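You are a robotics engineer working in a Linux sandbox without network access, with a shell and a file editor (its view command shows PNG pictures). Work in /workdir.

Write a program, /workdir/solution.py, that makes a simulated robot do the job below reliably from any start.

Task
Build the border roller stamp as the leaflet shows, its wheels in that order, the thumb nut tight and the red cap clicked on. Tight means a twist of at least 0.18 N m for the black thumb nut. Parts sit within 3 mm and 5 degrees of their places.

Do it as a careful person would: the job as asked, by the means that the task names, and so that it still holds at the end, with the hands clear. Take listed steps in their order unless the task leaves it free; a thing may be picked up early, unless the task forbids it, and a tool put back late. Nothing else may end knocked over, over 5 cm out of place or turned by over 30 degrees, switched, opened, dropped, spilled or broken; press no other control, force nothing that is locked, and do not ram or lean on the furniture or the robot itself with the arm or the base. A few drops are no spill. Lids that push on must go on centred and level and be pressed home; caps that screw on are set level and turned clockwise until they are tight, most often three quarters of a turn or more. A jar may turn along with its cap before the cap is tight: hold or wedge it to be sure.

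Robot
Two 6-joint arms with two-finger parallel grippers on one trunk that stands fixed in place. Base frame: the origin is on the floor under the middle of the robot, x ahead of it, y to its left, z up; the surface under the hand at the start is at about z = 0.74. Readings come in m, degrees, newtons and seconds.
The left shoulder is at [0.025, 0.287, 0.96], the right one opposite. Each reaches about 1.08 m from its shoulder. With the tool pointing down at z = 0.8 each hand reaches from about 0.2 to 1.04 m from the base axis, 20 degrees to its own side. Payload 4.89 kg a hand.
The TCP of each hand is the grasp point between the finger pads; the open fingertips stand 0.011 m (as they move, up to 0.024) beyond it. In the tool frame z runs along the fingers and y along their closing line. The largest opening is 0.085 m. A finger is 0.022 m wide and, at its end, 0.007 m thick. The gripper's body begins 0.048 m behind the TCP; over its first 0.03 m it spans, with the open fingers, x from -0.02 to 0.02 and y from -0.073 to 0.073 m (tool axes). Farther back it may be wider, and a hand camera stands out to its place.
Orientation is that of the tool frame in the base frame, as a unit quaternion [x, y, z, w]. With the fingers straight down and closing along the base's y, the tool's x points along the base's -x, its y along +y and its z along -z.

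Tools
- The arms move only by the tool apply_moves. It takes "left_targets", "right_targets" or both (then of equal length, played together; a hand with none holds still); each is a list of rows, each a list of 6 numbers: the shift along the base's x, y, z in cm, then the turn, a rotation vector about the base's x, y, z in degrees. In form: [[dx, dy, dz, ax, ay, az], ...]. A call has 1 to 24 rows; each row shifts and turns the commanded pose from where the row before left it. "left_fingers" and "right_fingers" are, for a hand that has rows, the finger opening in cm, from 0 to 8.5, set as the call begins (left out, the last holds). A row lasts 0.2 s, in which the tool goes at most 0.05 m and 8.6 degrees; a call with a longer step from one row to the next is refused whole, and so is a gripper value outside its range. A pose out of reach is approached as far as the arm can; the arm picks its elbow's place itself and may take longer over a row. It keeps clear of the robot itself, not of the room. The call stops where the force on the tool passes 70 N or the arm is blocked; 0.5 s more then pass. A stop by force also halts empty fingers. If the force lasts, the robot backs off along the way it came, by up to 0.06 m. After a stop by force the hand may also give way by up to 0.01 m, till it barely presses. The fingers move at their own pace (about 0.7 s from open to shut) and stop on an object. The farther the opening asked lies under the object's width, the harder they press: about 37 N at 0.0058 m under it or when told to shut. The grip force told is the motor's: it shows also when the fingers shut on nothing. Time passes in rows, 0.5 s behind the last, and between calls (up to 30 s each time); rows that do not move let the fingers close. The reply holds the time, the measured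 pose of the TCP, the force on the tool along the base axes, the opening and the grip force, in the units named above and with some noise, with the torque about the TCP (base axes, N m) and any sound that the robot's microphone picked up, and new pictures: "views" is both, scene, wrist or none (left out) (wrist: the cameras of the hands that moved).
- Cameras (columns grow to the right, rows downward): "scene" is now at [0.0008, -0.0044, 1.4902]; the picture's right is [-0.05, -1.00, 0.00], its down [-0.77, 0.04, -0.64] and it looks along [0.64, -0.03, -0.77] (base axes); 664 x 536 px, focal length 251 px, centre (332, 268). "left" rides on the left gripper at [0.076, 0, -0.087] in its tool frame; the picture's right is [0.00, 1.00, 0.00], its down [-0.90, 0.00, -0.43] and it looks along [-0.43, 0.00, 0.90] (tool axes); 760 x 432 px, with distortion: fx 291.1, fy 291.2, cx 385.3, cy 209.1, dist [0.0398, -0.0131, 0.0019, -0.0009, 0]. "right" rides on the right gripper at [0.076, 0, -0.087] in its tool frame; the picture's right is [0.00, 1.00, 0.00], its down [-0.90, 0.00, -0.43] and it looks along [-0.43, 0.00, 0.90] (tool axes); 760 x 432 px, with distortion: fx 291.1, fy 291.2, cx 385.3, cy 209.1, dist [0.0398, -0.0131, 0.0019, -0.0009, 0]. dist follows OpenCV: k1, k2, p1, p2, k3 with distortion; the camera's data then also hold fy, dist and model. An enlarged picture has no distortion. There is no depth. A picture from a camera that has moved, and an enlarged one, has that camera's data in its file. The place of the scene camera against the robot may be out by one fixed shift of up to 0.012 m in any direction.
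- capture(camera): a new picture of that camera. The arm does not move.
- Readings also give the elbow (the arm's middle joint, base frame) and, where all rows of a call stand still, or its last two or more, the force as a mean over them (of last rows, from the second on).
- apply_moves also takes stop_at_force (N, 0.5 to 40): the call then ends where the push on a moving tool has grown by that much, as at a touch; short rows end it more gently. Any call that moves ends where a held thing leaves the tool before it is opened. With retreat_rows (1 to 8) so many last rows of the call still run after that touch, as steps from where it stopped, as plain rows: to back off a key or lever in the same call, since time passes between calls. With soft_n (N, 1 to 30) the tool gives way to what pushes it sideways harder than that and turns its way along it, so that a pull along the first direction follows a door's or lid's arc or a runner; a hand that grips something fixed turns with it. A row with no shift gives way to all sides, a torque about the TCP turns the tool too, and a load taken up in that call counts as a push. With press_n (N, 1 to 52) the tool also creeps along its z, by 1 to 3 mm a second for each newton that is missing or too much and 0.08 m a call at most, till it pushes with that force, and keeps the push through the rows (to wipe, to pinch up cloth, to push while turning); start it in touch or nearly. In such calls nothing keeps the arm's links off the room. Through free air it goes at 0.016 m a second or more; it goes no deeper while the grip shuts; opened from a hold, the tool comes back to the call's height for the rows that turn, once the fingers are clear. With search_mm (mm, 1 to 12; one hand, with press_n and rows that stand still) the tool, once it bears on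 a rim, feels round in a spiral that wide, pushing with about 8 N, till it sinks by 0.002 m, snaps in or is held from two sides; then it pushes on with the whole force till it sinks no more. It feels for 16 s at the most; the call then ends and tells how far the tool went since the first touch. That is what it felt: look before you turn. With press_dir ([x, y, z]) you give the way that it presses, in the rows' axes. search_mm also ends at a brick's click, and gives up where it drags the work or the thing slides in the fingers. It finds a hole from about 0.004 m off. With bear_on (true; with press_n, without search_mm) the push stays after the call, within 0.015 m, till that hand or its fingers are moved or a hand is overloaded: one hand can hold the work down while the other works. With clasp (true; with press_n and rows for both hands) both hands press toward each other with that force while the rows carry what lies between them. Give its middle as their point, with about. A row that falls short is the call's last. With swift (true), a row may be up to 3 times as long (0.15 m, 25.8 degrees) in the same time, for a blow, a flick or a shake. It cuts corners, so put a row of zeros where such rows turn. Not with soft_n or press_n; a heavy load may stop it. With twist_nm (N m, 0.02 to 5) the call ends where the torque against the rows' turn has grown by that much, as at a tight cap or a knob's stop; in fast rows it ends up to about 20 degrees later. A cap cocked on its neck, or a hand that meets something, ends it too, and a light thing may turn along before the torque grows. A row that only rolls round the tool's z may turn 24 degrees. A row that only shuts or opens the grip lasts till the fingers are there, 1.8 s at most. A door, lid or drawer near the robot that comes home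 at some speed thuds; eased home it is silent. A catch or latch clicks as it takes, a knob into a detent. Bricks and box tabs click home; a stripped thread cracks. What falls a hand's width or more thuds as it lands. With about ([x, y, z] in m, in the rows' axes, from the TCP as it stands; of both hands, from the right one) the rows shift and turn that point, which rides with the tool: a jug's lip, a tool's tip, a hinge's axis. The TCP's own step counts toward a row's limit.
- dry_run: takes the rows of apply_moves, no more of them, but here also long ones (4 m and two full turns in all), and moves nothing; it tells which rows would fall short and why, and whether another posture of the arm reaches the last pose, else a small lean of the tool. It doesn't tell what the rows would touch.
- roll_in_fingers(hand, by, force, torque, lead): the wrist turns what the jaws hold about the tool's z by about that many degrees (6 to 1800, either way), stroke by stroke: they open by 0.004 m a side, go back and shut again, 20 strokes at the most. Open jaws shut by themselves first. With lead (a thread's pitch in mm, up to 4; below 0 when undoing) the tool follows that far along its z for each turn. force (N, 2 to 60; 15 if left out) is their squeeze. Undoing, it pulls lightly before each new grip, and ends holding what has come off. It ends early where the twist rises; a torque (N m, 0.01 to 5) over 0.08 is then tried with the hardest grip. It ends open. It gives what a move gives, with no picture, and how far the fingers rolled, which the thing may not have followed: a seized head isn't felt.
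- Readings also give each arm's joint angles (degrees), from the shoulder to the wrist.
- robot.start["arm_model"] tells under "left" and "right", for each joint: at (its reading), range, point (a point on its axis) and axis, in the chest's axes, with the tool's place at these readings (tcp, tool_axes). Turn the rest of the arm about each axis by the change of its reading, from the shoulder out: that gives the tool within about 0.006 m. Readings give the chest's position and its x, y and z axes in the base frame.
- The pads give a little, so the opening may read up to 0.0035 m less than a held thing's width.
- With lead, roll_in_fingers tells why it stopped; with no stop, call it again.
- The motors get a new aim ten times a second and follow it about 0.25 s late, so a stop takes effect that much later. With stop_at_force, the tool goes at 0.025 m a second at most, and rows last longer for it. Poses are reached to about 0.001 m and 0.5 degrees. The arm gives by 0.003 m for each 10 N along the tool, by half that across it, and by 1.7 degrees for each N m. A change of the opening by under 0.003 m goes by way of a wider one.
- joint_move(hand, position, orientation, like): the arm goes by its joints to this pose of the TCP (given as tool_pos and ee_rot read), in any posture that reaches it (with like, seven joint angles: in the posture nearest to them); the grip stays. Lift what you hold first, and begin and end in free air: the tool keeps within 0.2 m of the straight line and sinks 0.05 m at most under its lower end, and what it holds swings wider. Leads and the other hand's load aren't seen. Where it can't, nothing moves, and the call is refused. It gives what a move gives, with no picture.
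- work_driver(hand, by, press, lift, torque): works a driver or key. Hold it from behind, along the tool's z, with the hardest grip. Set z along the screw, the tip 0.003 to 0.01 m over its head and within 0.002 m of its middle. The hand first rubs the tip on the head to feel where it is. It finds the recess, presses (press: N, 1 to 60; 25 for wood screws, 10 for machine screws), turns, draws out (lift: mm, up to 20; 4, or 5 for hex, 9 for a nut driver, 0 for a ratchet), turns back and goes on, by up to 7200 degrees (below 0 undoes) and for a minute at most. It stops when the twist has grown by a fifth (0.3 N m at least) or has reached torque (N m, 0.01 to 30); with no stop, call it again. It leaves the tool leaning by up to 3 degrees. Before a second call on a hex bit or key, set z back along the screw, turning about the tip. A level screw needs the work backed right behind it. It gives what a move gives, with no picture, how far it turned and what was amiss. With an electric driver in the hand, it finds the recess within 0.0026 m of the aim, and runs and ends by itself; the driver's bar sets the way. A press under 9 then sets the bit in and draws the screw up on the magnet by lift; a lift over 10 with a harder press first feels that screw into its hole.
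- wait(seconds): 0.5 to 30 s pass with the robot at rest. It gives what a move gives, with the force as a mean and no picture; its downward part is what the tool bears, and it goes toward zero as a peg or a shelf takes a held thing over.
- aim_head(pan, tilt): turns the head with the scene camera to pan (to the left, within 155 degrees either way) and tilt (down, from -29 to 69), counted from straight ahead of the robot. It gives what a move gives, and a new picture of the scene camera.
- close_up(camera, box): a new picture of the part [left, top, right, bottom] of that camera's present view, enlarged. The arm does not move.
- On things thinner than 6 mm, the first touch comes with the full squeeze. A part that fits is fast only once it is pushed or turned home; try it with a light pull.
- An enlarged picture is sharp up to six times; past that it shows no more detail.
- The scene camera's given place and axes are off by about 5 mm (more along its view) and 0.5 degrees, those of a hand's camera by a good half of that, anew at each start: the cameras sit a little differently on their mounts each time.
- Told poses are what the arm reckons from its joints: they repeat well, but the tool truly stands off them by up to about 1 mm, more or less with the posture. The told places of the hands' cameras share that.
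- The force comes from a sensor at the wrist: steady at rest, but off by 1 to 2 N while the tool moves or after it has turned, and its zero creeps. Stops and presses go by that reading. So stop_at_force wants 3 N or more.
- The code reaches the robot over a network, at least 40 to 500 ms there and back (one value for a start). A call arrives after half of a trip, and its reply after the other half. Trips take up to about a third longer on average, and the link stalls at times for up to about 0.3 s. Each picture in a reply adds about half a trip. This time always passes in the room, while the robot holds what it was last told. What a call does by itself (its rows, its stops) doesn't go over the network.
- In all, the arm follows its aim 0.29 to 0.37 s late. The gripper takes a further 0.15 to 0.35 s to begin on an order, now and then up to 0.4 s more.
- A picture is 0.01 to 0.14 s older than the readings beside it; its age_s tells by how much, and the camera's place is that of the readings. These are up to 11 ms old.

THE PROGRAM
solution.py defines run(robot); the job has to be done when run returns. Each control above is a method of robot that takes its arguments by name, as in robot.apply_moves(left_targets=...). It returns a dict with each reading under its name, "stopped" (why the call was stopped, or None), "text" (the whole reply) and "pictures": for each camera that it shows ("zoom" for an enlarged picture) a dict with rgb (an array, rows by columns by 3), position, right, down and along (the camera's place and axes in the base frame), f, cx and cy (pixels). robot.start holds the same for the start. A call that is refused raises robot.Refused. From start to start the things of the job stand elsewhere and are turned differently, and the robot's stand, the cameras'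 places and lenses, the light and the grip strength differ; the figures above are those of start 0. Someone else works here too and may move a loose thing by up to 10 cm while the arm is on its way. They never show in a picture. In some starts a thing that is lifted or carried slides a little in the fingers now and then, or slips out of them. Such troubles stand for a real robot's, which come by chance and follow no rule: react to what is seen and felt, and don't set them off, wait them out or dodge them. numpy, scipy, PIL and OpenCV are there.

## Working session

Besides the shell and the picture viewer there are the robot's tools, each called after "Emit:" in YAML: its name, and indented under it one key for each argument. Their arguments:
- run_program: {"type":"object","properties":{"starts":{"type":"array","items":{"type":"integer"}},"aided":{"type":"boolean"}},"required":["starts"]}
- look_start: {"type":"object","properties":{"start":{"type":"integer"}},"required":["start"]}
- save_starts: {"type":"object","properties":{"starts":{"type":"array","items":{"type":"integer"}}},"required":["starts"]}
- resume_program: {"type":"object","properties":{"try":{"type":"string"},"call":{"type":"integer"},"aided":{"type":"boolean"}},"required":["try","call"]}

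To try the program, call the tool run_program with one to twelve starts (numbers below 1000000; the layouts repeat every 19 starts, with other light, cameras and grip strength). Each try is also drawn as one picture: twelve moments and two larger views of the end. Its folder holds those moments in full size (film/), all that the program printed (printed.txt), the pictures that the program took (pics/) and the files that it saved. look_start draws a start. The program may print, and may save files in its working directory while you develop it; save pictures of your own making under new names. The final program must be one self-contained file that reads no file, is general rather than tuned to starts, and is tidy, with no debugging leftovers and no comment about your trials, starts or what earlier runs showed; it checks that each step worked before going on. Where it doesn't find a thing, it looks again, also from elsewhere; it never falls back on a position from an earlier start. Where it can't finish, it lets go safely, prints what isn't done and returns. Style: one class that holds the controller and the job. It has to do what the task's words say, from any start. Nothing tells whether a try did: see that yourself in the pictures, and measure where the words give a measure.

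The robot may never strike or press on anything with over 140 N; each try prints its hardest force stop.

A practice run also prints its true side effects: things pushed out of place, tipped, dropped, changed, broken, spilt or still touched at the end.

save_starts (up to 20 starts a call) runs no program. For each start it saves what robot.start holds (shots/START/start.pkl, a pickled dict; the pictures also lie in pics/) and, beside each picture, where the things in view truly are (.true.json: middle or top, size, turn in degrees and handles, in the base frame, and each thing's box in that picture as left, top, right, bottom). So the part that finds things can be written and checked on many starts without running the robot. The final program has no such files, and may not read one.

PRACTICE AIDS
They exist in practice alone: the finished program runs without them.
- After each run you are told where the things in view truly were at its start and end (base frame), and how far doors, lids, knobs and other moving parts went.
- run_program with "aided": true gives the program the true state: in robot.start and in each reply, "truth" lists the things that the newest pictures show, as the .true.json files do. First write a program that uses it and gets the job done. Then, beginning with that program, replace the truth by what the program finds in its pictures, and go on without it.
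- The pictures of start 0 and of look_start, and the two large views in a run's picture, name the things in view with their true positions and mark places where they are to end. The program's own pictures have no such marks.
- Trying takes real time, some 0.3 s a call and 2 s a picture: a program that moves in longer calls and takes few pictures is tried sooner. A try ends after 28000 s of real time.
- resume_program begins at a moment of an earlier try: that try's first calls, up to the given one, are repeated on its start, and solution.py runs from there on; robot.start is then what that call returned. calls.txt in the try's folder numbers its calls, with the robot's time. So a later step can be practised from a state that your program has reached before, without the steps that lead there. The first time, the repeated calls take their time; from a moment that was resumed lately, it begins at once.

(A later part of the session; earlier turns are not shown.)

Emit:
run_program:
  starts: [1,8,21,23,25,26]
  aided: true

```text
start 1: the program ran to its end; ended at 815 s after 392 calls; force stops 0; side effects: none; picture: runs/014_start1/film.png
truly, at the start (base frame, m): roller stamp frame middle [0.755, 0.028, 0.802], turned -89.0 degrees; green stamp wheel middle [0.414, 0.078, 0.745], turned -28.0 degrees; white spacer ring middle [0.708, -0.316, 0.753], turned 58.0 degrees; pink stamp wheel middle [0.707, 0.307, 0.754], turned -8.0 degrees; white spacer ring middle [0.664, -0.024, 0.753], turned -168.0 degrees; yellow stamp wheel middle [0.61, 0.065, 0.754], turned -165.0 degrees; white spacer ring middle [0.538, -0.02, 0.744], turned -146.0 degrees; purple stamp wheel middle [0.709, 0.408, 0.745], turned -60.0 degrees; white spacer ring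 middle [0.454, -0.219, 0.744], turned -147.0 degrees; orange stamp wheel middle [0.755, -0.128, 0.754], turned 46.0 degrees; black ink roller middle [0.775, 0.261, 0.79], turned 32.0 degrees; steel bridge plate middle [0.78, -0.23, 0.759], turned -90.0 degrees; black thumb nut middle [0.883, -0.286, 0.753], turned -94.0 degrees; red axle cap middle [0.686, -0.363, 0.745], turned -162.0 degrees; roller project board middle [0.71, -0.015, 0.748], turned -90.0 degrees
truly, at the end (base frame, m): roller stamp frame middle [0.752, 0.031, 0.802], turned -76.0 degrees; green stamp wheel middle [0.733, 0.11, 0.759], turned -27.0 degrees; pink stamp wheel middle [0.733, 0.11, 0.777], turned -84.0 degrees; yellow stamp wheel middle [0.733, 0.11, 0.794], turned -168.0 degrees; purple stamp wheel middle [0.733, 0.11, 0.812], turned -62.0 degrees; orange stamp wheel middle [0.733, 0.11, 0.83], turned 44.0 degrees; black ink roller middle [0.743, 0.071, 0.795], turned -45.0 degrees; steel bridge plate middle [0.738, 0.091, 0.84], turned -76.0 degrees; black thumb nut middle [0.733, 0.11, 0.849], turned -98.0 degrees; red axle cap middle [0.742, 0.071, 0.848], turned -147.0 degrees
Trying again: the nut must be gripped anew.
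Trying again: the nut must be gripped anew.
Trying again: the nut must be gripped anew.
The stamp is built and the thumb nut is tight. The cap clicked on.

start 8: the program ran to its end; ended at 902 s after 388 calls; force stops 0; side effects: none; picture: runs/014_start8/film.png
truly, at the start (base frame, m): roller stamp frame middle [0.628, 0.039, 0.802], turned 94.0 degrees; green stamp wheel middle [0.803, 0.105, 0.754], turned 33.0 degrees; white spacer ring middle [0.568, -0.295, 0.753], turned 177.0 degrees; pink stamp wheel middle [0.649, -0.147, 0.754], turned 96.0 degrees; white spacer ring middle [0.541, 0.024, 0.749], turned -179.0 degrees; yellow stamp wheel middle [0.47, 0.235, 0.745], turned -144.0 degrees; white spacer ring middle [0.497, -0.228, 0.744], turned 116.0 degrees; purple stamp wheel middle [0.601, 0.309, 0.754], turned -73.0 degrees; white spacer ring middle [0.5, -0.003, 0.744], turned 86.0 degrees; orange stamp wheel middle [0.807, 0.009, 0.754], turned 69.0 degrees; black ink roller middle [0.742, -0.058, 0.79], turned 70.0 degrees; steel bridge plate middle [0.78, -0.23, 0.759], turned -90.0 degrees; black thumb nut middle [0.983, 0.236, 0.747], turned -31.0 degrees; red axle cap middle [0.735, 0.078, 0.754], turned 7.0 degrees; roller project board middle [0.71, -0.015, 0.748], turned -90.0 degrees
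truly, at the end (base frame, m): roller stamp frame middle [0.628, 0.041, 0.802], turned 101.0 degrees; green stamp wheel middle [0.645, -0.039, 0.759], turned -46.0 degrees; pink stamp wheel middle [0.645, -0.039, 0.777], turned 123.0 degrees; yellow stamp wheel middle [0.644, -0.039, 0.794], turned 132.0 degrees; white spacer ring middle [0.645, -0.039, 0.821], turned 38.0 degrees; purple stamp wheel middle [0.644, -0.039, 0.812], turned -60.0 degrees; orange stamp wheel middle [0.644, -0.039, 0.83], turned 64.0 degrees; black ink roller middle [0.637, 0.0, 0.795], turned 66.0 degrees; steel bridge plate middle [0.641, -0.02, 0.84], turned -78.0 degrees; black thumb nut middle [0.645, -0.039, 0.849], turned -106.0 degrees; red axle cap middle [0.637, 0.0, 0.848], turned 91.0 degrees
Trying again: the nut must be gripped anew.
The stamp is built and the thumb nut is tight. The cap clicked on.

start 21: the program ran to its end; ended at 1063 s after 392 calls; force stops 0; side effects: none; picture: runs/014_start21/film.png
truly, at the start (base frame, m): roller stamp frame middle [0.635, 0.137, 0.802], turned -175.0 degrees; green stamp wheel middle [0.53, 0.003, 0.745], turned -155.0 degrees; white spacer ring middle [0.522, -0.12, 0.744], turned -66.0 degrees; pink stamp wheel middle [0.626, -0.142, 0.754], turned -65.0 degrees; white spacer ring middle [0.733, -0.116, 0.753], turned 34.0 degrees; yellow stamp wheel middle [0.779, 0.331, 0.745], turned -20.0 degrees; white spacer ring middle [0.657, -0.071, 0.753], turned 6.0 degrees; purple stamp wheel middle [0.716, 0.058, 0.754], turned -101.0 degrees; white spacer ring middle [0.902, -0.078, 0.753], turned -156.0 degrees; orange stamp wheel middle [0.738, 0.232, 0.754], turned -180.0 degrees; black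 ink roller middle [0.775, -0.045, 0.79], turned -157.0 degrees; steel bridge plate middle [0.83, -0.28, 0.759], turned -90.0 degrees; black thumb nut middle [0.773, -0.27, 0.756], turned -142.0 degrees; red axle cap middle [0.753, -0.006, 0.754], turned -173.0 degrees; roller project board middle [0.76, -0.065, 0.748], turned -90.0 degrees
truly, at the end (base frame, m): roller stamp frame middle [0.627, 0.13, 0.802], turned -90.0 degrees; green stamp wheel middle [0.5, 0.106, 0.745], turned 66.0 degrees; white spacer ring middle [0.522, -0.12, 0.744], turned -66.0 degrees; pink stamp wheel middle [0.626, -0.142, 0.754], turned -65.0 degrees; white spacer ring middle [0.799, 0.03, 0.753], turned -85.0 degrees; yellow stamp wheel middle [0.779, 0.331, 0.745], turned -20.0 degrees; white spacer ring middle [0.657, -0.071, 0.753], turned 6.0 degrees; purple stamp wheel middle [0.716, 0.058, 0.754], turned -101.0 degrees; white spacer ring middle [0.902, -0.078, 0.753], turned -156.0 degrees; orange stamp wheel middle [0.738, 0.232, 0.754], turned -180.0 degrees; black ink roller middle [0.66, 0.2, 0.787], turned 77.0 degrees; steel bridge plate middle [0.774, 0.131, 0.751], turned -45.0 degrees; black thumb nut middle [0.526, -0.196, 0.747], turned -79.0 degrees
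Trying again: the frame slipped out of the fingers.
Trying again: the roller is not where it was seen.
Trying again: the roller is not where it was seen.
X FAILED roller
Trying again: the red cap must be gripped anew.
Trying again: the nut must be gripped anew.
Trying again: the bridge slipped out of the fingers.
Trying again: the spacer slipped out of the fingers.
Trying again: the spacer must be gripped anew.
Trying again: the spacer must be gripped anew.

start 23: the program ran to its end; ended at 694 s after 301 calls; force stops 0; side effects: none; picture: runs/014_start23/film.png
truly, at the start (base frame, m): roller stamp frame middle [0.64, -0.087, 0.802], turned -90.0 degrees; green stamp wheel middle [0.709, -0.049, 0.754], turned -69.0 degrees; white spacer ring middle [0.529, -0.106, 0.753], turned 156.0 degrees; pink stamp wheel middle [0.531, 0.139, 0.754], turned -66.0 degrees; white spacer ring middle [0.744, -0.112, 0.753], turned 93.0 degrees; yellow stamp wheel middle [0.679, 0.12, 0.754], turned -165.0 degrees; white spacer ring middle [0.636, 0.047, 0.753], turned -20.0 degrees; purple stamp wheel middle [0.536, -0.013, 0.754], turned -54.0 degrees; white spacer ring middle [0.771, -0.207, 0.753], turned 20.0 degrees; orange stamp wheel middle [0.608, 0.335, 0.745], turned 162.0 degrees; black ink roller middle [0.815, 0.317, 0.781], turned 102.0 degrees; steel bridge plate middle [0.73, -0.28, 0.759], turned -90.0 degrees; black thumb nut middle [0.785, -0.325, 0.756], turned -86.0 degrees; roller project board middle [0.66, -0.065, 0.748], turned -90.0 degrees; roller stamp leaflet middle [0.935, -0.065, 0.873], turned -90.0 degrees
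truly, at the end (base frame, m): roller stamp frame middle [0.64, -0.086, 0.802], turned -90.0 degrees; green stamp wheel middle [0.445, -0.12, 0.745], turned -47.0 degrees; white spacer ring middle [0.529, -0.106, 0.753], turned 156.0 degrees; pink stamp wheel middle [0.531, 0.139, 0.754], turned -66.0 degrees; white spacer ring middle [0.77, -0.12, 0.753], turned 99.0 degrees; yellow stamp wheel middle [0.679, 0.12, 0.754], turned -165.0 degrees; white spacer ring middle [0.636, 0.047, 0.753], turned -20.0 degrees; purple stamp wheel middle [0.536, -0.013, 0.754], turned -54.0 degrees; white spacer ring middle [0.771, -0.207, 0.753], turned 20.0 degrees; orange stamp wheel middle [0.608, 0.335, 0.745], turned 162.0 degrees; black ink roller middle [0.646, 0.205, 0.79], turned -55.0 degrees; steel bridge plate middle [0.77, 0.03, 0.751], turned 120.0 degrees; black thumb nut middle [0.569, -0.27, 0.756], turned 90.0 degrees; red axle cap middle [0.645, -0.294, 0.754], turned -18.0 degrees
Trying again: the roller must be gripped anew.
Trying again: the red cap must be gripped anew.
Trying again: the red cap must be gripped anew.

start 25: the program ran to its end; ended at 781 s after 331 calls; force stops 0; side effects: none; picture: runs/014_start25/film.png
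truly, at the start (base frame, m): roller stamp frame middle [0.664, -0.037, 0.802], turned 46.0 degrees; green stamp wheel middle [0.747, 0.291, 0.754], turned -117.0 degrees; white spacer ring middle [0.527, -0.167, 0.744], turned 108.0 degrees; pink stamp wheel middle [0.895, 0.0, 0.754], turned 72.0 degrees; white spacer ring middle [0.769, -0.306, 0.753], turned -103.0 degrees; yellow stamp wheel middle [0.769, 0.212, 0.754], turned -76.0 degrees; white spacer ring middle [0.91, -0.243, 0.753], turned 41.0 degrees; purple stamp wheel middle [0.937, 0.269, 0.75], turned -92.0 degrees; white spacer ring middle [0.625, -0.167, 0.753], turned -120.0 degrees; orange stamp wheel middle [0.596, 0.142, 0.753], turned -90.0 degrees; black ink roller middle [0.822, 0.105, 0.79], turned 18.0 degrees; steel bridge plate middle [0.83, -0.23, 0.759], turned -90.0 degrees; black thumb nut middle [0.845, -0.311, 0.756], turned 112.0 degrees; roller project board middle [0.76, -0.015, 0.748], turned -90.0 degrees
truly, at the end (base frame, m): roller stamp frame middle [0.675, -0.02, 0.802], turned 60.0 degrees; green stamp wheel middle [0.675, 0.182, 0.754], turned 105.0 degrees; white spacer ring middle [0.527, -0.167, 0.744], turned 108.0 degrees; pink stamp wheel middle [0.895, 0.0, 0.754], turned 72.0 degrees; white spacer ring middle [0.769, -0.306, 0.753], turned -103.0 degrees; yellow stamp wheel middle [0.769, 0.212, 0.754], turned -76.0 degrees; white spacer ring middle [0.91, -0.243, 0.753], turned 41.0 degrees; purple stamp wheel middle [0.937, 0.269, 0.75], turned -92.0 degrees; white spacer ring middle [0.801, -0.045, 0.753], turned -20.0 degrees; orange stamp wheel middle [0.596, 0.142, 0.753], turned -90.0 degrees; black ink roller middle [0.73, -0.241, 0.79],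 turned -92.0 degrees; steel bridge plate middle [0.551, 0.055, 0.742], turned 135.0 degrees; black thumb nut middle [0.55, -0.245, 0.747], turned -57.0 degrees; red axle cap middle [0.625, -0.295, 0.754], turned 24.0 degrees
Trying again: the roller must be gripped anew.
Trying again: the red cap must be gripped anew.
Trying again: the bridge has moved.
Trying again: the green wheel has moved.

start 26: the program ran to its end; ended at 1384 s after 515 calls; force stops 2, the hardest at 85 N; side effects: none; picture: runs/014_start26/film.png
truly, at the start (base frame, m): roller stamp frame middle [0.584, -0.101, 0.802], turned -61.0 degrees; green stamp wheel middle [0.488, 0.126, 0.751], turned -4.0 degrees; white spacer ring middle [0.496, -0.387, 0.75], turned 69.0 degrees; pink stamp wheel middle [0.552, 0.291, 0.751], turned 61.0 degrees; white spacer ring middle [0.72, -0.149, 0.753], turned 31.0 degrees; yellow stamp wheel middle [0.665, 0.049, 0.754], turned 166.0 degrees; white spacer ring middle [0.432, -0.17, 0.744], turned -7.0 degrees; purple stamp wheel middle [0.79, 0.184, 0.754], turned 167.0 degrees; white spacer ring middle [0.637, -0.383, 0.753], turned -177.0 degrees; orange stamp wheel middle [0.749, -0.031, 0.754], turned 84.0 degrees; black ink roller middle [0.669, 0.208, 0.79], turned -137.0 degrees; steel bridge plate middle [0.73, -0.28, 0.759], turned -90.0 degrees; black thumb nut middle [0.567, 0.049, 0.756], turned -66.0 degrees; red axle cap middle [0.741, 0.077, 0.754], turned -51.0 degrees; roller project board middle [0.66, -0.065, 0.748], turned -90.0 degrees; roller stamp leaflet middle [0.935, -0.065, 0.873], turned -90.0 degrees
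truly, at the end (base frame, m): roller stamp frame middle [0.584, -0.101, 0.802], turned -61.0 degrees; green stamp wheel middle [0.445, -0.147, 0.745], turned -127.0 degrees; white spacer ring middle [0.496, -0.387, 0.75], turned 69.0 degrees; pink stamp wheel middle [0.552, 0.291, 0.751], turned 61.0 degrees; white spacer ring middle [0.72, -0.149, 0.753], turned 31.0 degrees; yellow stamp wheel middle [0.665, 0.049, 0.754], turned 166.0 degrees; white spacer ring middle [0.634, -0.138, 0.78], turned -30.0 degrees; purple stamp wheel middle [0.79, 0.184, 0.754], turned 167.0 degrees; white spacer ring middle [0.637, -0.383, 0.753], turned -177.0 degrees; orange stamp wheel middle [0.749, -0.031, 0.754], turned 84.0 degrees; black ink roller middle [0.669, 0.207, 0.79], turned 87.0 degrees; steel bridge plate middle [0.609, -0.12, 0.773], turned -39.0 degrees; black thumb nut middle [0.569, -0.294, 0.756], turned 62.0 degrees; red axle cap middle [0.77, -0.194, 0.754], turned 19.0 degrees
Trying again: the left arm was stopped in row 24 (left hand): the force on the tool passed its limit at 74 N (the readings are from after the stop); the commanded pose is now the measured one.
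Trying again: the left arm was stopped in row 12 (left hand): the force on the tool passed its limit at 85 N (the readings are from after the stop); the commanded pose is now the measured one.
Trying again: the bridge is not where it was seen.
Trying again: the fingers do not get at the bridge.
Trying again: the fingers do not get at the bridge.
Trying again: the bridge is not where it was seen.
Trying again: the bridge is not where it was seen.
Trying again: the bridge is not where it was seen.
Trying again: the bridge is not where it was seen.
Trying again: the bridge is not where it was seen.
Trying again: the bridge is not where it was seen.
X FAILED bridge
Trying again: the spacer has moved.
Trying again: the spacer has moved.
Trying again: the spacer has moved.
Trying again: the spacer has moved.
Trying again: the spacer has moved.
Trying again: the spacer has moved.
Trying again: the spacer has moved.
Trying again: the spacer has moved.
Trying again: the spacer has moved.
X FAILED spacer
Trying again: the green wheel is not where it was seen.
```

```bash
cd /workdir && ls && wc -l src/*.py dev/*.py && cat /tmp/s0.txt | tail -70
```

```text
dev
mk.sh
pics
runs
shots
show_truth.py
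solution.py
src
start0
   100 src/a_head.py
   217 src/b_geom.py
   116 src/c_vision.py
   221 src/d_find.py
   112 src/e_arm.py
   907 src/f_job.py
    50 dev/base.py
    22 dev/e1.py
    25 dev/e2.py
    39 dev/e3.py
    24 dev/e4.py
    50 dev/e5.py
    39 dev/e6.py
    10 dev/ed.py
    39 dev/lib.py
     9 dev/mont.py
    18 dev/ortho.py
    20 dev/t_cal.py
    24 dev/t_col.py
    20 dev/t_dims.py
    58 dev/t_dims2.py
    14 dev/t_hand.py
     9 dev/t_leaf.py
    82 dev/t_mock.py
    17 dev/t_plan.py
     7 dev/t_show.py
    23 dev/t_survey.py
    30 dev/x_drop.py
    22 dev/x_nut.py
    32 dev/x_tq.py
   103 dev/z_dev.py
  2459 total
100 50s ok | fra↓0°0, rol↓0°0 
101 54s ok | fra↓0°0, rol↓0°0 
102 527s FAIL the fingers do not get at the green wheel @[ 995. -237.  740.] tilt 0 | fra↓0°0, fingers do not get at the green wheel x9 
103 95s ok | fra↓0°0, nut↓90°7, nut↓10°1, nut↓0°-0 
104 75s ok | fra↓0°-0 
105 97s ok | fra↓0°-0, rol↓0°-0, cap↓90°13, cap↓20°4 
106 78s ok | rol↓90°0, rol↓0°0 
107 58s ok | nut↓90°7, nut↓10°1 
108 41s ok | nut↓10°1 
109 40s ok |  
110 50s ok | fra↓0°0 
111 41s ok |  
112 77s ok | spa↓90°0, spa↓0°7, spa↓0°0, rol↓90°-0, rol↓0°0 x2 
113 90s ok | fra↓0°0, rol↓90°-0, rol↓0°-0, nut↓90°7, nut↓10°1, cap↓90°13, cap↓20°4, cap↓0°0 
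114 63s ok | fra↓0°-0 
115 45s ok | fra↓0°0 
116 66s FAIL the left arm has no clear way @[732. -61. 749.] tilt 0 | spa↓0°4, left arm has no clear way x9 
117 64s ok | rol↓0°0 
118 45s FAIL no look @[ 947. -256.  740.] tilt 0 | fra↓0°0, ook x8, right arm has no clear way 
119 31s ok |  
120 81s ok | fra↓0°-0 
121 40s ok | fra↓0°0, cap↓90°13, cap↓20°4 
122 37s ok | rol↓0°-0 
123 41s ok | fra↓0°-0, rol↓0°-0 
124 64s ok | fra↓0°0 
125 55s ok | fra↓0°0, rol↓0°0 
126 42s ok | fra↓0°-0, nut↓10°1 
127 42s ok | fra↓0°0, rol↓0°0 
128 43s ok | fra↓0°-0, cap↓90°0, cap↓20°4, cap↓0°0 
129 43s ok | fra↓0°0 
130 35s ok | fra↓0°0 {'spacer covered2 1.0'}
```

```bash
cd /workdir && cat src/a_head.py src/b_geom.py src/e_arm.py
```

```text
"""Builds the border roller stamp with a two-armed robot.

The head camera reads the leaflet and finds the parts roughly. The hand cameras, calibrated on the
spot, measure each part and the frame by fitting their shapes to the edges in enlarged pictures.
Lengths are in metres unless a name says otherwise, and poses are 4 x 4 matrices.
"""
import functools
import itertools
from types import SimpleNamespace

import cv2
import numpy as np
from scipy.optimize import least_squares
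from scipy.spatial.distance import cdist
from scipy.spatial.transform import Rotation

MM = 0.001
UP = np.array([0.0, 0.0, 1.0])
FINGERS_DOWN = np.diag([-1.0, 1.0, -1.0])
STILL = [np.zeros(6)]
HANDS = ("left", "right")
SIDE = {"left": 1, "right": -1}
OTHER = {"left": "right", "right": "left"}

TABLE_Z = 0.74
BOARD_Z = TABLE_Z + 9 * MM
HANDY = np.array([0.57, 0.0, BOARD_Z])  # where both hands reach best

# A solid is an upright prism over a rounded rectangle, in mm in its thing's own frame:
# middle x, y; half length, half width; corner radius; bottom, top; radius of its rims.
SOLIDS = {kind: np.array(rows) * MM for kind, rows in {
    "wheel": [(0, 0, 23.9, 23.9, 23.9, 0, 10, 0.3)],
    "spacer": [(0, 0, 11, 11, 11, 0, 8, 0.6)],
    "roller": [(0, 0, 14.1, 14.1, 14.1, 0, 82, 0.3)],
    "bridge": [(0, 0, 35.8, 13.9, 0.5, 0, 5, 0.2)],
    "nut": [(0, 0, 12.9, 12.9, 12.9, 4, 14, 0.7), (0, 0, 7, 7, 7, 0, 4, 0.3)],
    "cap": [(0, 0, 7, 7, 7, 0, 11, 0.9)],
    "frame": [(132, 0, 53, 12.8, 6, 1, 20.5, 4.7), (26, 0, 47.7, 19.8, 9, 0, 5, 0.5),
              (0, 0, 5, 5, 5, 5, 88.4, 1), (40, 0, 5, 5, 5, 5, 88.4, 1),
              (0, 0, 3, 3, 3, 88.4, 106.2, 1.2), (40, 0, 2.8, 2.8, 2.8, 88.4, 100.2, 0.8)],
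    "board": [(0, 0, 160, 340, 1, 0, 9, 0.8),
              (70, -195, 25, 4, 1, 9, 17, 0.5), (70, -235, 25, 4, 1, 9, 17, 0.5)],
    "leaflet": [(0, 0, 210, 150, 0.5, -3, 0, 0.2)],
    "round the leaflet": [(0, 0, 222, 160, 1, -150, 8, 0)],
    "round a hand": [(0, 0, 75, 75, 75, -300, 25, 0), (0, 0, 115, 115, 115, -135, -65, 0)],
    "table": [(0, 0, 400, 650, 1, -40, 0, 0)],
    "walls": [(490, 0, 100, 900, 1, -700, 900, 0), (0, 750, 900, 100, 1, -700, 900, 0),
              (0, -750, 400, 100, 1, -700, 900, 0)],
}.items()}

# A ring is a circle that shows on a face, in mm: middle x, y, z; radius; the side it faces.
RINGS = {kind: np.array(rows) * MM for kind, rows in {
    "wheel": [(0, 0, 10, 12.8, 1), (0, 0, 10, 6.3, 1), (0, 0, 9, 5.3, 1),
              (0, 0, 0, 12.8, -1), (0, 0, 0, 6.3, -1), (0, 0, 1, 5.3, -1)],
    "spacer": [(0, 0, 8, 6.2, 1), (0, 0, 7, 5.3, 1), (0, 0, 0, 6.2, -1), (0, 0, 1, 5.3, -1)],
    "roller": [(0, 0, 82, 6.2, 1), (0, 0, 81, 5.3, 1), (0, 0, 0, 6.2, -1), (0, 0, 1, 5.3, -1)],
    "bridge": [(-20, 0, 5, 3.5, 1), (20, 0, 5, 3.5, 1), (-20, 0, 0, 3.5, -1), (20, 0, 0, 3.5, -1)],
    "nut": [(0, 0, 14, 4.1, 1), (0, 0, 13, 3.3, 1), (0, 0, 0, 4.1, -1)],
    "cap": [(0, 0, 0, 3.8, -1)],
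}.items()}

NECK = (64 * MM, 84 * MM)  # where the frame's plate tapers, which its solids leave out

# How far, in degrees, a thing may be turned about its y or else its x where it has come to rest.
TILTS = {"wheel": (0, 18, 45, 90), "spacer": (0, 25, 47, 90), "roller": (0, 90), "bridge": (0, 12),
         "nut": (0, 35, 60, 90, 140, 180), "cap": (0, 45, 90, 135, 180), "frame": (0,)}
ROLLS = {"bridge": (20, 50, 90), "frame": (-15, 15)}

# Hue and its tolerance in degrees, and the least saturation.
HUES = {"green": (105, 35, 0.35), "pink": (328, 26, 0.28), "yellow": (51, 15, 0.5),
        "purple": (270, 28, 0.35), "orange": (22, 13, 0.6), "red": (0, 12, 0.5)}
WHEEL_COLOURS = [colour for colour in HUES if colour != "red"]

# Where the fingers take a thing, in mm: its width; the x and z of the place; the tips' reach past it.
GRIPS = {kind: np.array(row) * MM for kind, row in {
    "wheel": (49, 0, 5, 3.2), "spacer": (22, 0, 4, 2.4), "roller": (28, 0, 68, 11),
    "bridge": (28, 0, 2.5, 3), "nut": (26, 0, 9, 6), "cap": (14, 0, 5.5, 3), "frame": (26, 100, 11, 8),
}.items()}

# Where the parts' feet sit on the frame.
SEATS = {kind: np.array(seat) * MM for kind, seat in {
    "wheel": (0, 0, 5), "spacer": (0, 0, 15), "roller": (40, 0, 5),
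    "bridge": (20, 0, 88.4), "nut": (0, 0, 93.4), "cap": (40, 0, 93.4),
}.items()}
# The heights of a part's foot on the frame at which it meets its stud, and is past all that may catch it.
ENTRIES = {kind: np.array(heights) * MM for kind, heights in {
    "wheel": (106.2, 82), "spacer": (106.2, 82), "roller": (100.2, 82),
    "bridge": (106.2, 92), "nut": (106.2, 99.3), "cap": (100.2, 95.3),
}.items()}
HOME = 2.5 * MM  # how far above its seat a part may sit
WHEEL_PITCH = 18 * MM
THREAD_PITCH = 1 * MM
TIGHT_NM = 0.18
SLIP_NM_PER_N = 0.008  # the twist that the fingers can slowly put on the nut, for each newton of grip
PATIENCE_S = 1800

# The tool's yaw and pitch in degrees, and where the wheel then is in the camera's frame.
CALIBRATION_VIEWS = ((0, 0, 0, -0.03, 0.24), (70, 0, 0.11, -0.02, 0.24), (70, 20, 0, -0.09, 0.24),
                     (0, 0, 0, 0, 0.38), (0, -20, 0, 0.02, 0.27), (-70, 0, -0.11, -0.02, 0.24),
                     (-110, 0, 0, -0.03, 0.24))


# ---------------------------------------------------------------------------------- geometry

def pose_of(position=(0, 0, 0), rotation=np.eye(3)):
    pose = np.eye(4)
    pose[:3, :3], pose[:3, 3] = rotation, position
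    return pose


def inverse(pose):
    return pose_of(-pose[:3, :3].T @ pose[:3, 3], pose[:3, :3].T)


def carry(pose, points):
    """Points given in the frame of a pose, expressed in the frame that the pose is given in."""
    return np.asarray(points) @ pose[:3, :3].T + pose[:3, 3]


def shifted(pose, shift):
    return pose_of(pose[:3, 3] + shift, pose[:3, :3])


def unit(vectors):
    return vectors / np.maximum(np.linalg.norm(vectors, axis=-1, keepdims=True), 1e-12)


def turn(axis, degrees):
    return cv2.Rodrigues(unit(np.asarray(axis, float)) * np.radians(degrees))[0]


def angle_between(a, b):
    return np.degrees(np.arctan2(np.linalg.norm(np.cross(a, b)), np.dot(a, b)))


def swing(a, b):
    """The shortest rotation that takes direction a to direction b."""
    axis = np.cross(a, b)
    if np.linalg.norm(axis) < 1e-9:
        axis = np.cross(a, np.eye(3)[np.argmin(np.abs(a))])
    return turn(axis, angle_between(a, b))


def turned_about(pose, point, rotation):
    return pose_of(point + rotation @ (pose[:3, 3] - point), rotation @ pose[:3, :3])


def nudge(twist):
    """The pose for a rotation vector in radians followed by a shift."""
    return pose_of(twist[3:], Rotation.from_rotvec(twist[:3]).as_matrix())


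def rotation_between(a, b):
    """The rotation vector, in degrees, that turns pose a as pose b is turned."""
    return np.degrees(cv2.Rodrigues(b[:3, :3] @ a[:3, :3].T)[0].ravel())


def spin_between(a, b):
    return np.linalg.norm(rotation_between(a, b))


def tilt_of(pose):
    return angle_between(pose[:3, 2], UP)


def levelled(pose, pivot):
    """The pose set upright about a point that is given in its own frame."""
    return turned_about(pose, carry(pose, pivot), swing(pose[:3, 2], UP))


def middle_of(thing):
    return carry(thing.pose, thing.shape.middle)


def posed(things):
    return [(thing.pose, thing.shape.solids) for thing in things]


def outline_distance(solid, xy):
    """Signed distance from points to the outline of a solid, seen along its z."""
    over = np.abs(xy - solid[:2]) - (solid[2:4] - solid[4])
    return np.linalg.norm(np.maximum(over, 0), axis=-1) + np.minimum(over.max(-1), 0) - solid[4]


def outline(solid, spacing):
    """Points round the outline of a solid, and the outward normals there."""
    xy, normals = rounded_rectangle(*solid[2:5], spacing)
    return solid[:2] + xy, normals


@functools.lru_cache(maxsize=None)
def rounded_rectangle(half_length, half_width, radius, spacing):
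    core = np.array([half_length, half_width]) - radius
    count = int(np.clip(np.pi / 2 * radius / spacing, 1 if core.any() else 4, 16))
    points, normals = [], []
    corners = np.array([(1, 1), (-1, 1), (-1, -1), (1, -1), (1, 1)]) * core
    for k in range(4):
        straight = int(np.linalg.norm(corners[k + 1] - corners[k]) / spacing)
        share = np.r_[np.zeros(count), (np.arange(straight) + 0.5) / max(straight, 1)]
        angles = (k + np.r_[(np.arange(count) + 0.5) / count, np.ones(straight)]) * np.pi / 2
        normals.append(np.c_[np.cos(angles), np.sin(angles)])
        points.append(corners[k] + share[:, None] * (corners[k + 1] - corners[k]))
    normals = np.vstack(normals)
    return np.vstack(points) + radius * normals, normals


def with_z(xy, z):
    points = np.empty((len(xy), 3))
    points[:, :2], points[:, 2] = xy, z
    return points


def surface(solid, spacing):
    """Points all over a solid."""
    xy = outline(solid, spacing)[0]
    heights = np.linspace(solid[5], solid[6], int((solid[6] - solid[5]) / spacing) + 2)
    shares = np.arange(0, 1, spacing / min(solid[2:4]))
    return np.vstack([with_z(xy, z) for z in heights] + [
        with_z(solid[:2] + share * (xy - solid[:2]), z) for share in shares for z in solid[5:7]])


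def shape_of(kind, mounted=()):
    """A thing's solids, rings and surface points, with those of the parts that are mounted on it."""
    solids, rings = SOLIDS[kind], RINGS.get(kind, np.zeros((0, 5)))
    for part in mounted:
        x, _, z = part.seat
        solids = np.vstack([solids, part.shape.solids + (x, 0, 0, 0, 0, z, z, 0)])
        rings = np.vstack([rings, part.shape.rings + (x, 0, z, 0, 0)])
    low = np.c_[solids[:, :2] - solids[:, 2:4], solids[:, 5]].min(0)
    high = np.c_[solids[:, :2] + solids[:, 2:4], solids[:, 6]].max(0)
    spacing = np.clip(max(high - low) / 30, 0.8 * MM, 2.5 * MM)
    return SimpleNamespace(kind=kind, solids=solids, rings=rings, spacing=spacing,
                           points=np.vstack([surface(solid, 3 * spacing) for solid in solids]),
                           size=high - low, middle=(low + high) / 2, is_round=bool(high[0] == high[1]))


def clearance(points, obstacles):
    """How far, sideways, the points keep from all posed solids that they don't pass over."""
    least = np.inf
    for pose, solids in obstacles:
        local = carry(inverse(pose), points)
        for solid in solids:
            beside = local[(local[:, 2] > solid[5] - MM) & (local[:, 2] < solid[6] + MM), :2]
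            least = min(least, outline_distance(solid, beside).min(initial=np.inf))
    return least


def hidden(points, eye, solids, margin=-0.2 * MM):
    """Which points lie behind one of the solids, as seen from the eye."""
    rays = eye - points
    climb = np.where(np.abs(rays[:, 2]) < 1e-9, 1e-9, rays[:, 2])
    run = np.maximum((rays[:, :2] ** 2).sum(1), 1e-12)
    behind = np.zeros(len(points), bool)
    for solid in solids:
        grown = margin - 0.35 * solid[7]
        ends = (np.array([[solid[5] - grown], [solid[6] + grown]]) - points[:, 2]) / climb
        enter, leave = np.clip(np.sort(ends, 0), 0, 1)
        nearest = np.clip(((solid[:2] - points[:, :2]) * rays[:, :2]).sum(1) / run, enter, leave)
        passed = points[:, :2] + np.array([enter, nearest, leave])[..., None] * rays[:, :2]
        behind |= (leave > enter) & (outline_distance(solid, passed).min(0) < grown)
    return behind


def solid_edges(solid, eye, spacing):
    """Yields the points, tangents and weight of each edge of a solid that faces the eye."""
    xy, normals = outline(solid, spacing)
    bevel = solid[7]
    sideways = with_z(normals, 0.0)
    tangents = with_z(normals[:, ::-1] * (-1, 1), 0.0)
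    for z, sign in ((solid[5], -1), (solid[6], 1)):
        core = with_z(xy - bevel * normals, z - sign * bevel)
        view = unit(eye - core)
        side, face = (view * sideways).sum(1, keepdims=True), sign * view[:, 2:]
        rim = ((side > 0) != (face > 0))[:, 0]
        bulge = unit(np.abs(face) * sideways + np.abs(side) * sign * UP)
        yield (core + bevel * bulge)[rim], tangents[rim], 1.0
        if bevel < 1.2 * MM:
            crease = ((side > 0) & (face > 0))[:, 0]
            yield (core + bevel * unit(sideways + sign * UP))[crease], tangents[crease], 0.3
    facing = ((eye[:2] - xy) * normals).sum(1)
    heights = np.arange(solid[5] + bevel + spacing / 2, solid[6] - bevel, spacing)
    for k in np.flatnonzero((facing > 0) != np.roll(facing > 0, 1)):
        share = facing[k] / (facing[k] - facing[k - 1])
        normal = unit(normals[k] + share * (normals[k - 1] - normals[k]))
        flank = xy[k] + solid[4] * (normal - normals[k])
        yield with_z(np.tile(flank, (len(heights), 1)), heights), np.tile(UP, (len(heights), 1)), 1.0


def covered(view, points):
    """Which points a view cannot show."""
    blocked = ~in_picture(view, points)
    for pose, solids in view.covers:
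        local = inverse(pose)
        blocked |= hidden(carry(local, points), carry(local, view.pose[:3, 3]), solids, 0.8 * MM)
    return blocked


def visible_edges(shape, pose, view, whole=False):
    """Edge points of a shape that show in a view: points and tangents in its frame, and weights.

    With whole, only those that the shape itself hides are left out.
    """
    eye = carry(inverse(pose), view.pose[:3, 3])
    edges = [edge for solid in shape.solids for edge in solid_edges(solid, eye, shape.spacing)]
    for x, y, z, radius, side in shape.rings:
        if unit(eye - (x, y, z))[2] * np.sign(side) > 0.3:
            xy, normals = outline(np.array([x, y, radius, radius, radius]), min(shape.spacing, MM))
            edges.append((with_z(xy, z), with_z(normals[:, ::-1] * (-1, 1), 0.0), 0.7))
    points, tangents = (np.vstack([edge[k] for edge in edges]) for k in (0, 1))
    weights = np.concatenate([np.full(len(edge[0]), edge[2]) for edge in edges])
    lifted = points + np.where(weights[:, None] == 0.7, 3 * MM * unit(eye - points), 0)
    keep = ~hidden(lifted, eye, shape.solids)
    if shape.kind == "frame":
        keep &= (points[:, 0] < NECK[0]) | (points[:, 0] > NECK[1])
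    if not whole:
        keep &= ~covered(view, carry(pose, points))
    return points[keep], tangents[keep], weights[keep]


# ---------------------------------------------------------------------------------- arm and gripper

def arm_of(start, hand):
    """The joints of an arm, in the base frame, as they stand at the start."""
    model = start["arm_model"][hand]
    chest = pose_of(start["chest position"], np.transpose(start["chest axes"]))
    at, limits, points, axes = (np.array(model[key])[np.any(model["axis"], axis=1)]
                                for key in ("at", "range", "point", "axis"))
    tool = pose_of(model["tcp"], Rotation.from_matrix(np.transpose(model["tool_axes"])).as_matrix())
    return SimpleNamespace(at=at, limits=limits, points=carry(chest, points),
                           axes=axes @ chest[:3, :3].T, tool=chest @ tool)


def posture(arm, angles):
    """The tool's pose, the joints' points and axes, and points along the forearm and wrist."""
    move, points, axes = np.eye(4), [], []
    for point, axis, change in zip(arm.points, arm.axes, angles - arm.at):
        points.append(carry(move, point))
        axes.append(move[:3, :3] @ axis)
        move = turned_about(move, points[-1], turn(axes[-1], change))
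    corners = np.array(points[2:5] + [points[4] + axes[4] * (axes[4] @ (points[5] - points[4])), points[5]])
    return SimpleNamespace(angles=angles, tool=move @ arm.tool, points=np.array(points), axes=np.array(axes),
                           links=np.linspace(corners[:-1], corners[1:], 6).reshape(-1, 3))


def reaching(arm, tool, folded=180):
    """The posture in which an arm easily reaches a pose, its elbow bent less than folded; or None."""
    angles = arm.at
    for _ in range(20):
        now = posture(arm, angles)
        miss = np.r_[tool[:3, 3] - now.tool[:3, 3], np.radians(rotation_between(now.tool, tool))]
        if np.linalg.norm(miss) < 1e-4:
            within = ((angles > arm.limits[:, 0]) & (angles < arm.limits[:, 1])).all()
            return now if within and 18 < abs(angles[2]) < folded and 25 < abs(angles[4]) < 155 else None
        slopes = np.c_[np.cross(now.axes, now.tool[:3, 3] - now.points), now.axes].T
        change = np.degrees(np.linalg.lstsq(slopes, miss, rcond=1e-4)[0])
        angles = angles + change * min(1.0, 25 / max(np.abs(change[:5]).max(), abs(change[5]) / 4))
        angles[5] = (angles[5] + 180) % 360 - 180
    return None


def fingertip(gap):
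    """How far the fingertips stand beyond the TCP at an opening."""
    return MM * np.interp(gap / MM, (0, 14, 28, 40, 50, 60, 70, 85),
                          (23.8, 24.4, 23.6, 22.5, 20.8, 18.9, 16.1, 10.8))


@functools.lru_cache(maxsize=None)
def gripper(gap_mm):
    """The solids and surface points of fingers, body, wrist and camera, in the tool's frame."""
    tip, inner = fingertip(gap_mm * MM) / MM, gap_mm / 2
    fingers = [(0, side * (inner + thick / 2), half, thick / 2, 0.5, tip - back, tip - front, 0)
               for half, thick, back, front in ((11, 7, 19, 0), (11, 14, 38, 19), (20, 32, 72, 38))
               for side in (1, -1)]
    solids = MM * np.array(fingers + [(0, 0, 22, 75, 2, -100, -45, 0), (0, 0, 48, 48, 48, -300, -75, 0),
                                      (72, 0, 40, 30, 2, -130, -70, 0)])
    spacings = MM * np.array([3, 3, 6, 6, 8, 8, 4, 14, 9])
    return SimpleNamespace(solids=solids[:7], points=np.vstack(list(map(surface, solids, spacings))))


def gripper_points(tool, *gaps):
    return carry(tool, np.vstack([gripper(round(gap / MM)).points for gap in gaps]))


def grip_width(kind, yaw):
    return 2 * SOLIDS[kind][0, 2] if kind == "bridge" and yaw % 180 else GRIPS[kind][0]


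def grip_pose(kind, yaw, pitch):
    """The tool's pose in the frame of a thing that it grips."""
    _, x, z, depth = GRIPS[kind]
    rotation = turn(UP, yaw) @ turn((0, 1, 0), pitch) @ FINGERS_DOWN
    return pose_of((x, 0, z), rotation) @ pose_of((0, 0, depth - fingertip(grip_width(kind, yaw))))


def between_fingers(thing, pose):
    """A thing's pose in the tool's frame once the fingers have squared and centred it."""
    _, x, z, _ = GRIPS[thing.kind]
    closing, axis = np.array([0.0, 1.0, 0.0]), unit(pose[:3, 2] * (1, 0, 1))
    rotations = [np.c_[np.cross(closing, axis), closing, axis] @ turn(UP, yaw)
                 for yaw in ((0,) if thing.shape.is_round else (0, 90, 180, 270))]
    rotation = max(rotations, key=lambda rotation: rotation[:, 0] @ pose[:3, 0])
    return pose_of(carry(pose, (x, 0, z)) * (1, 0, 1) - rotation @ (x, 0, z), rotation)


def rows_along(path, stride=0.049, twist=8.4):
    """Rows for apply_moves that lead through poses, in steps of at most that length and angle."""
    rows = []
    for a, b in zip(path, path[1:]):
        shift, rotation = b[:3, 3] - a[:3, 3], rotation_between(a, b)
        count = int(np.ceil(max(np.linalg.norm(shift) / stride, np.linalg.norm(rotation) / twist, 1)))
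        rows += [np.r_[100 * shift, rotation] / count] * count
    return rows


def screw_rows(angle, pace):
    """Rows for apply_moves that turn clockwise and follow the nut's thread down."""
    return [(0, 0, -100 * THREAD_PITCH * pace / 360, 0, 0, -pace)] * round(angle / pace)


def cheapest(options, penalty):
    """The option with the least sum of its own cost, its first item, and its penalty; or None."""
    best, least = None, np.inf
    for option in sorted(options, key=lambda option: option[0]):
        if option[0] >= least:
            break
        total = option[0] + penalty(*option[1:])
        if total < least:
            best, least = option[1:], total
    return best
```

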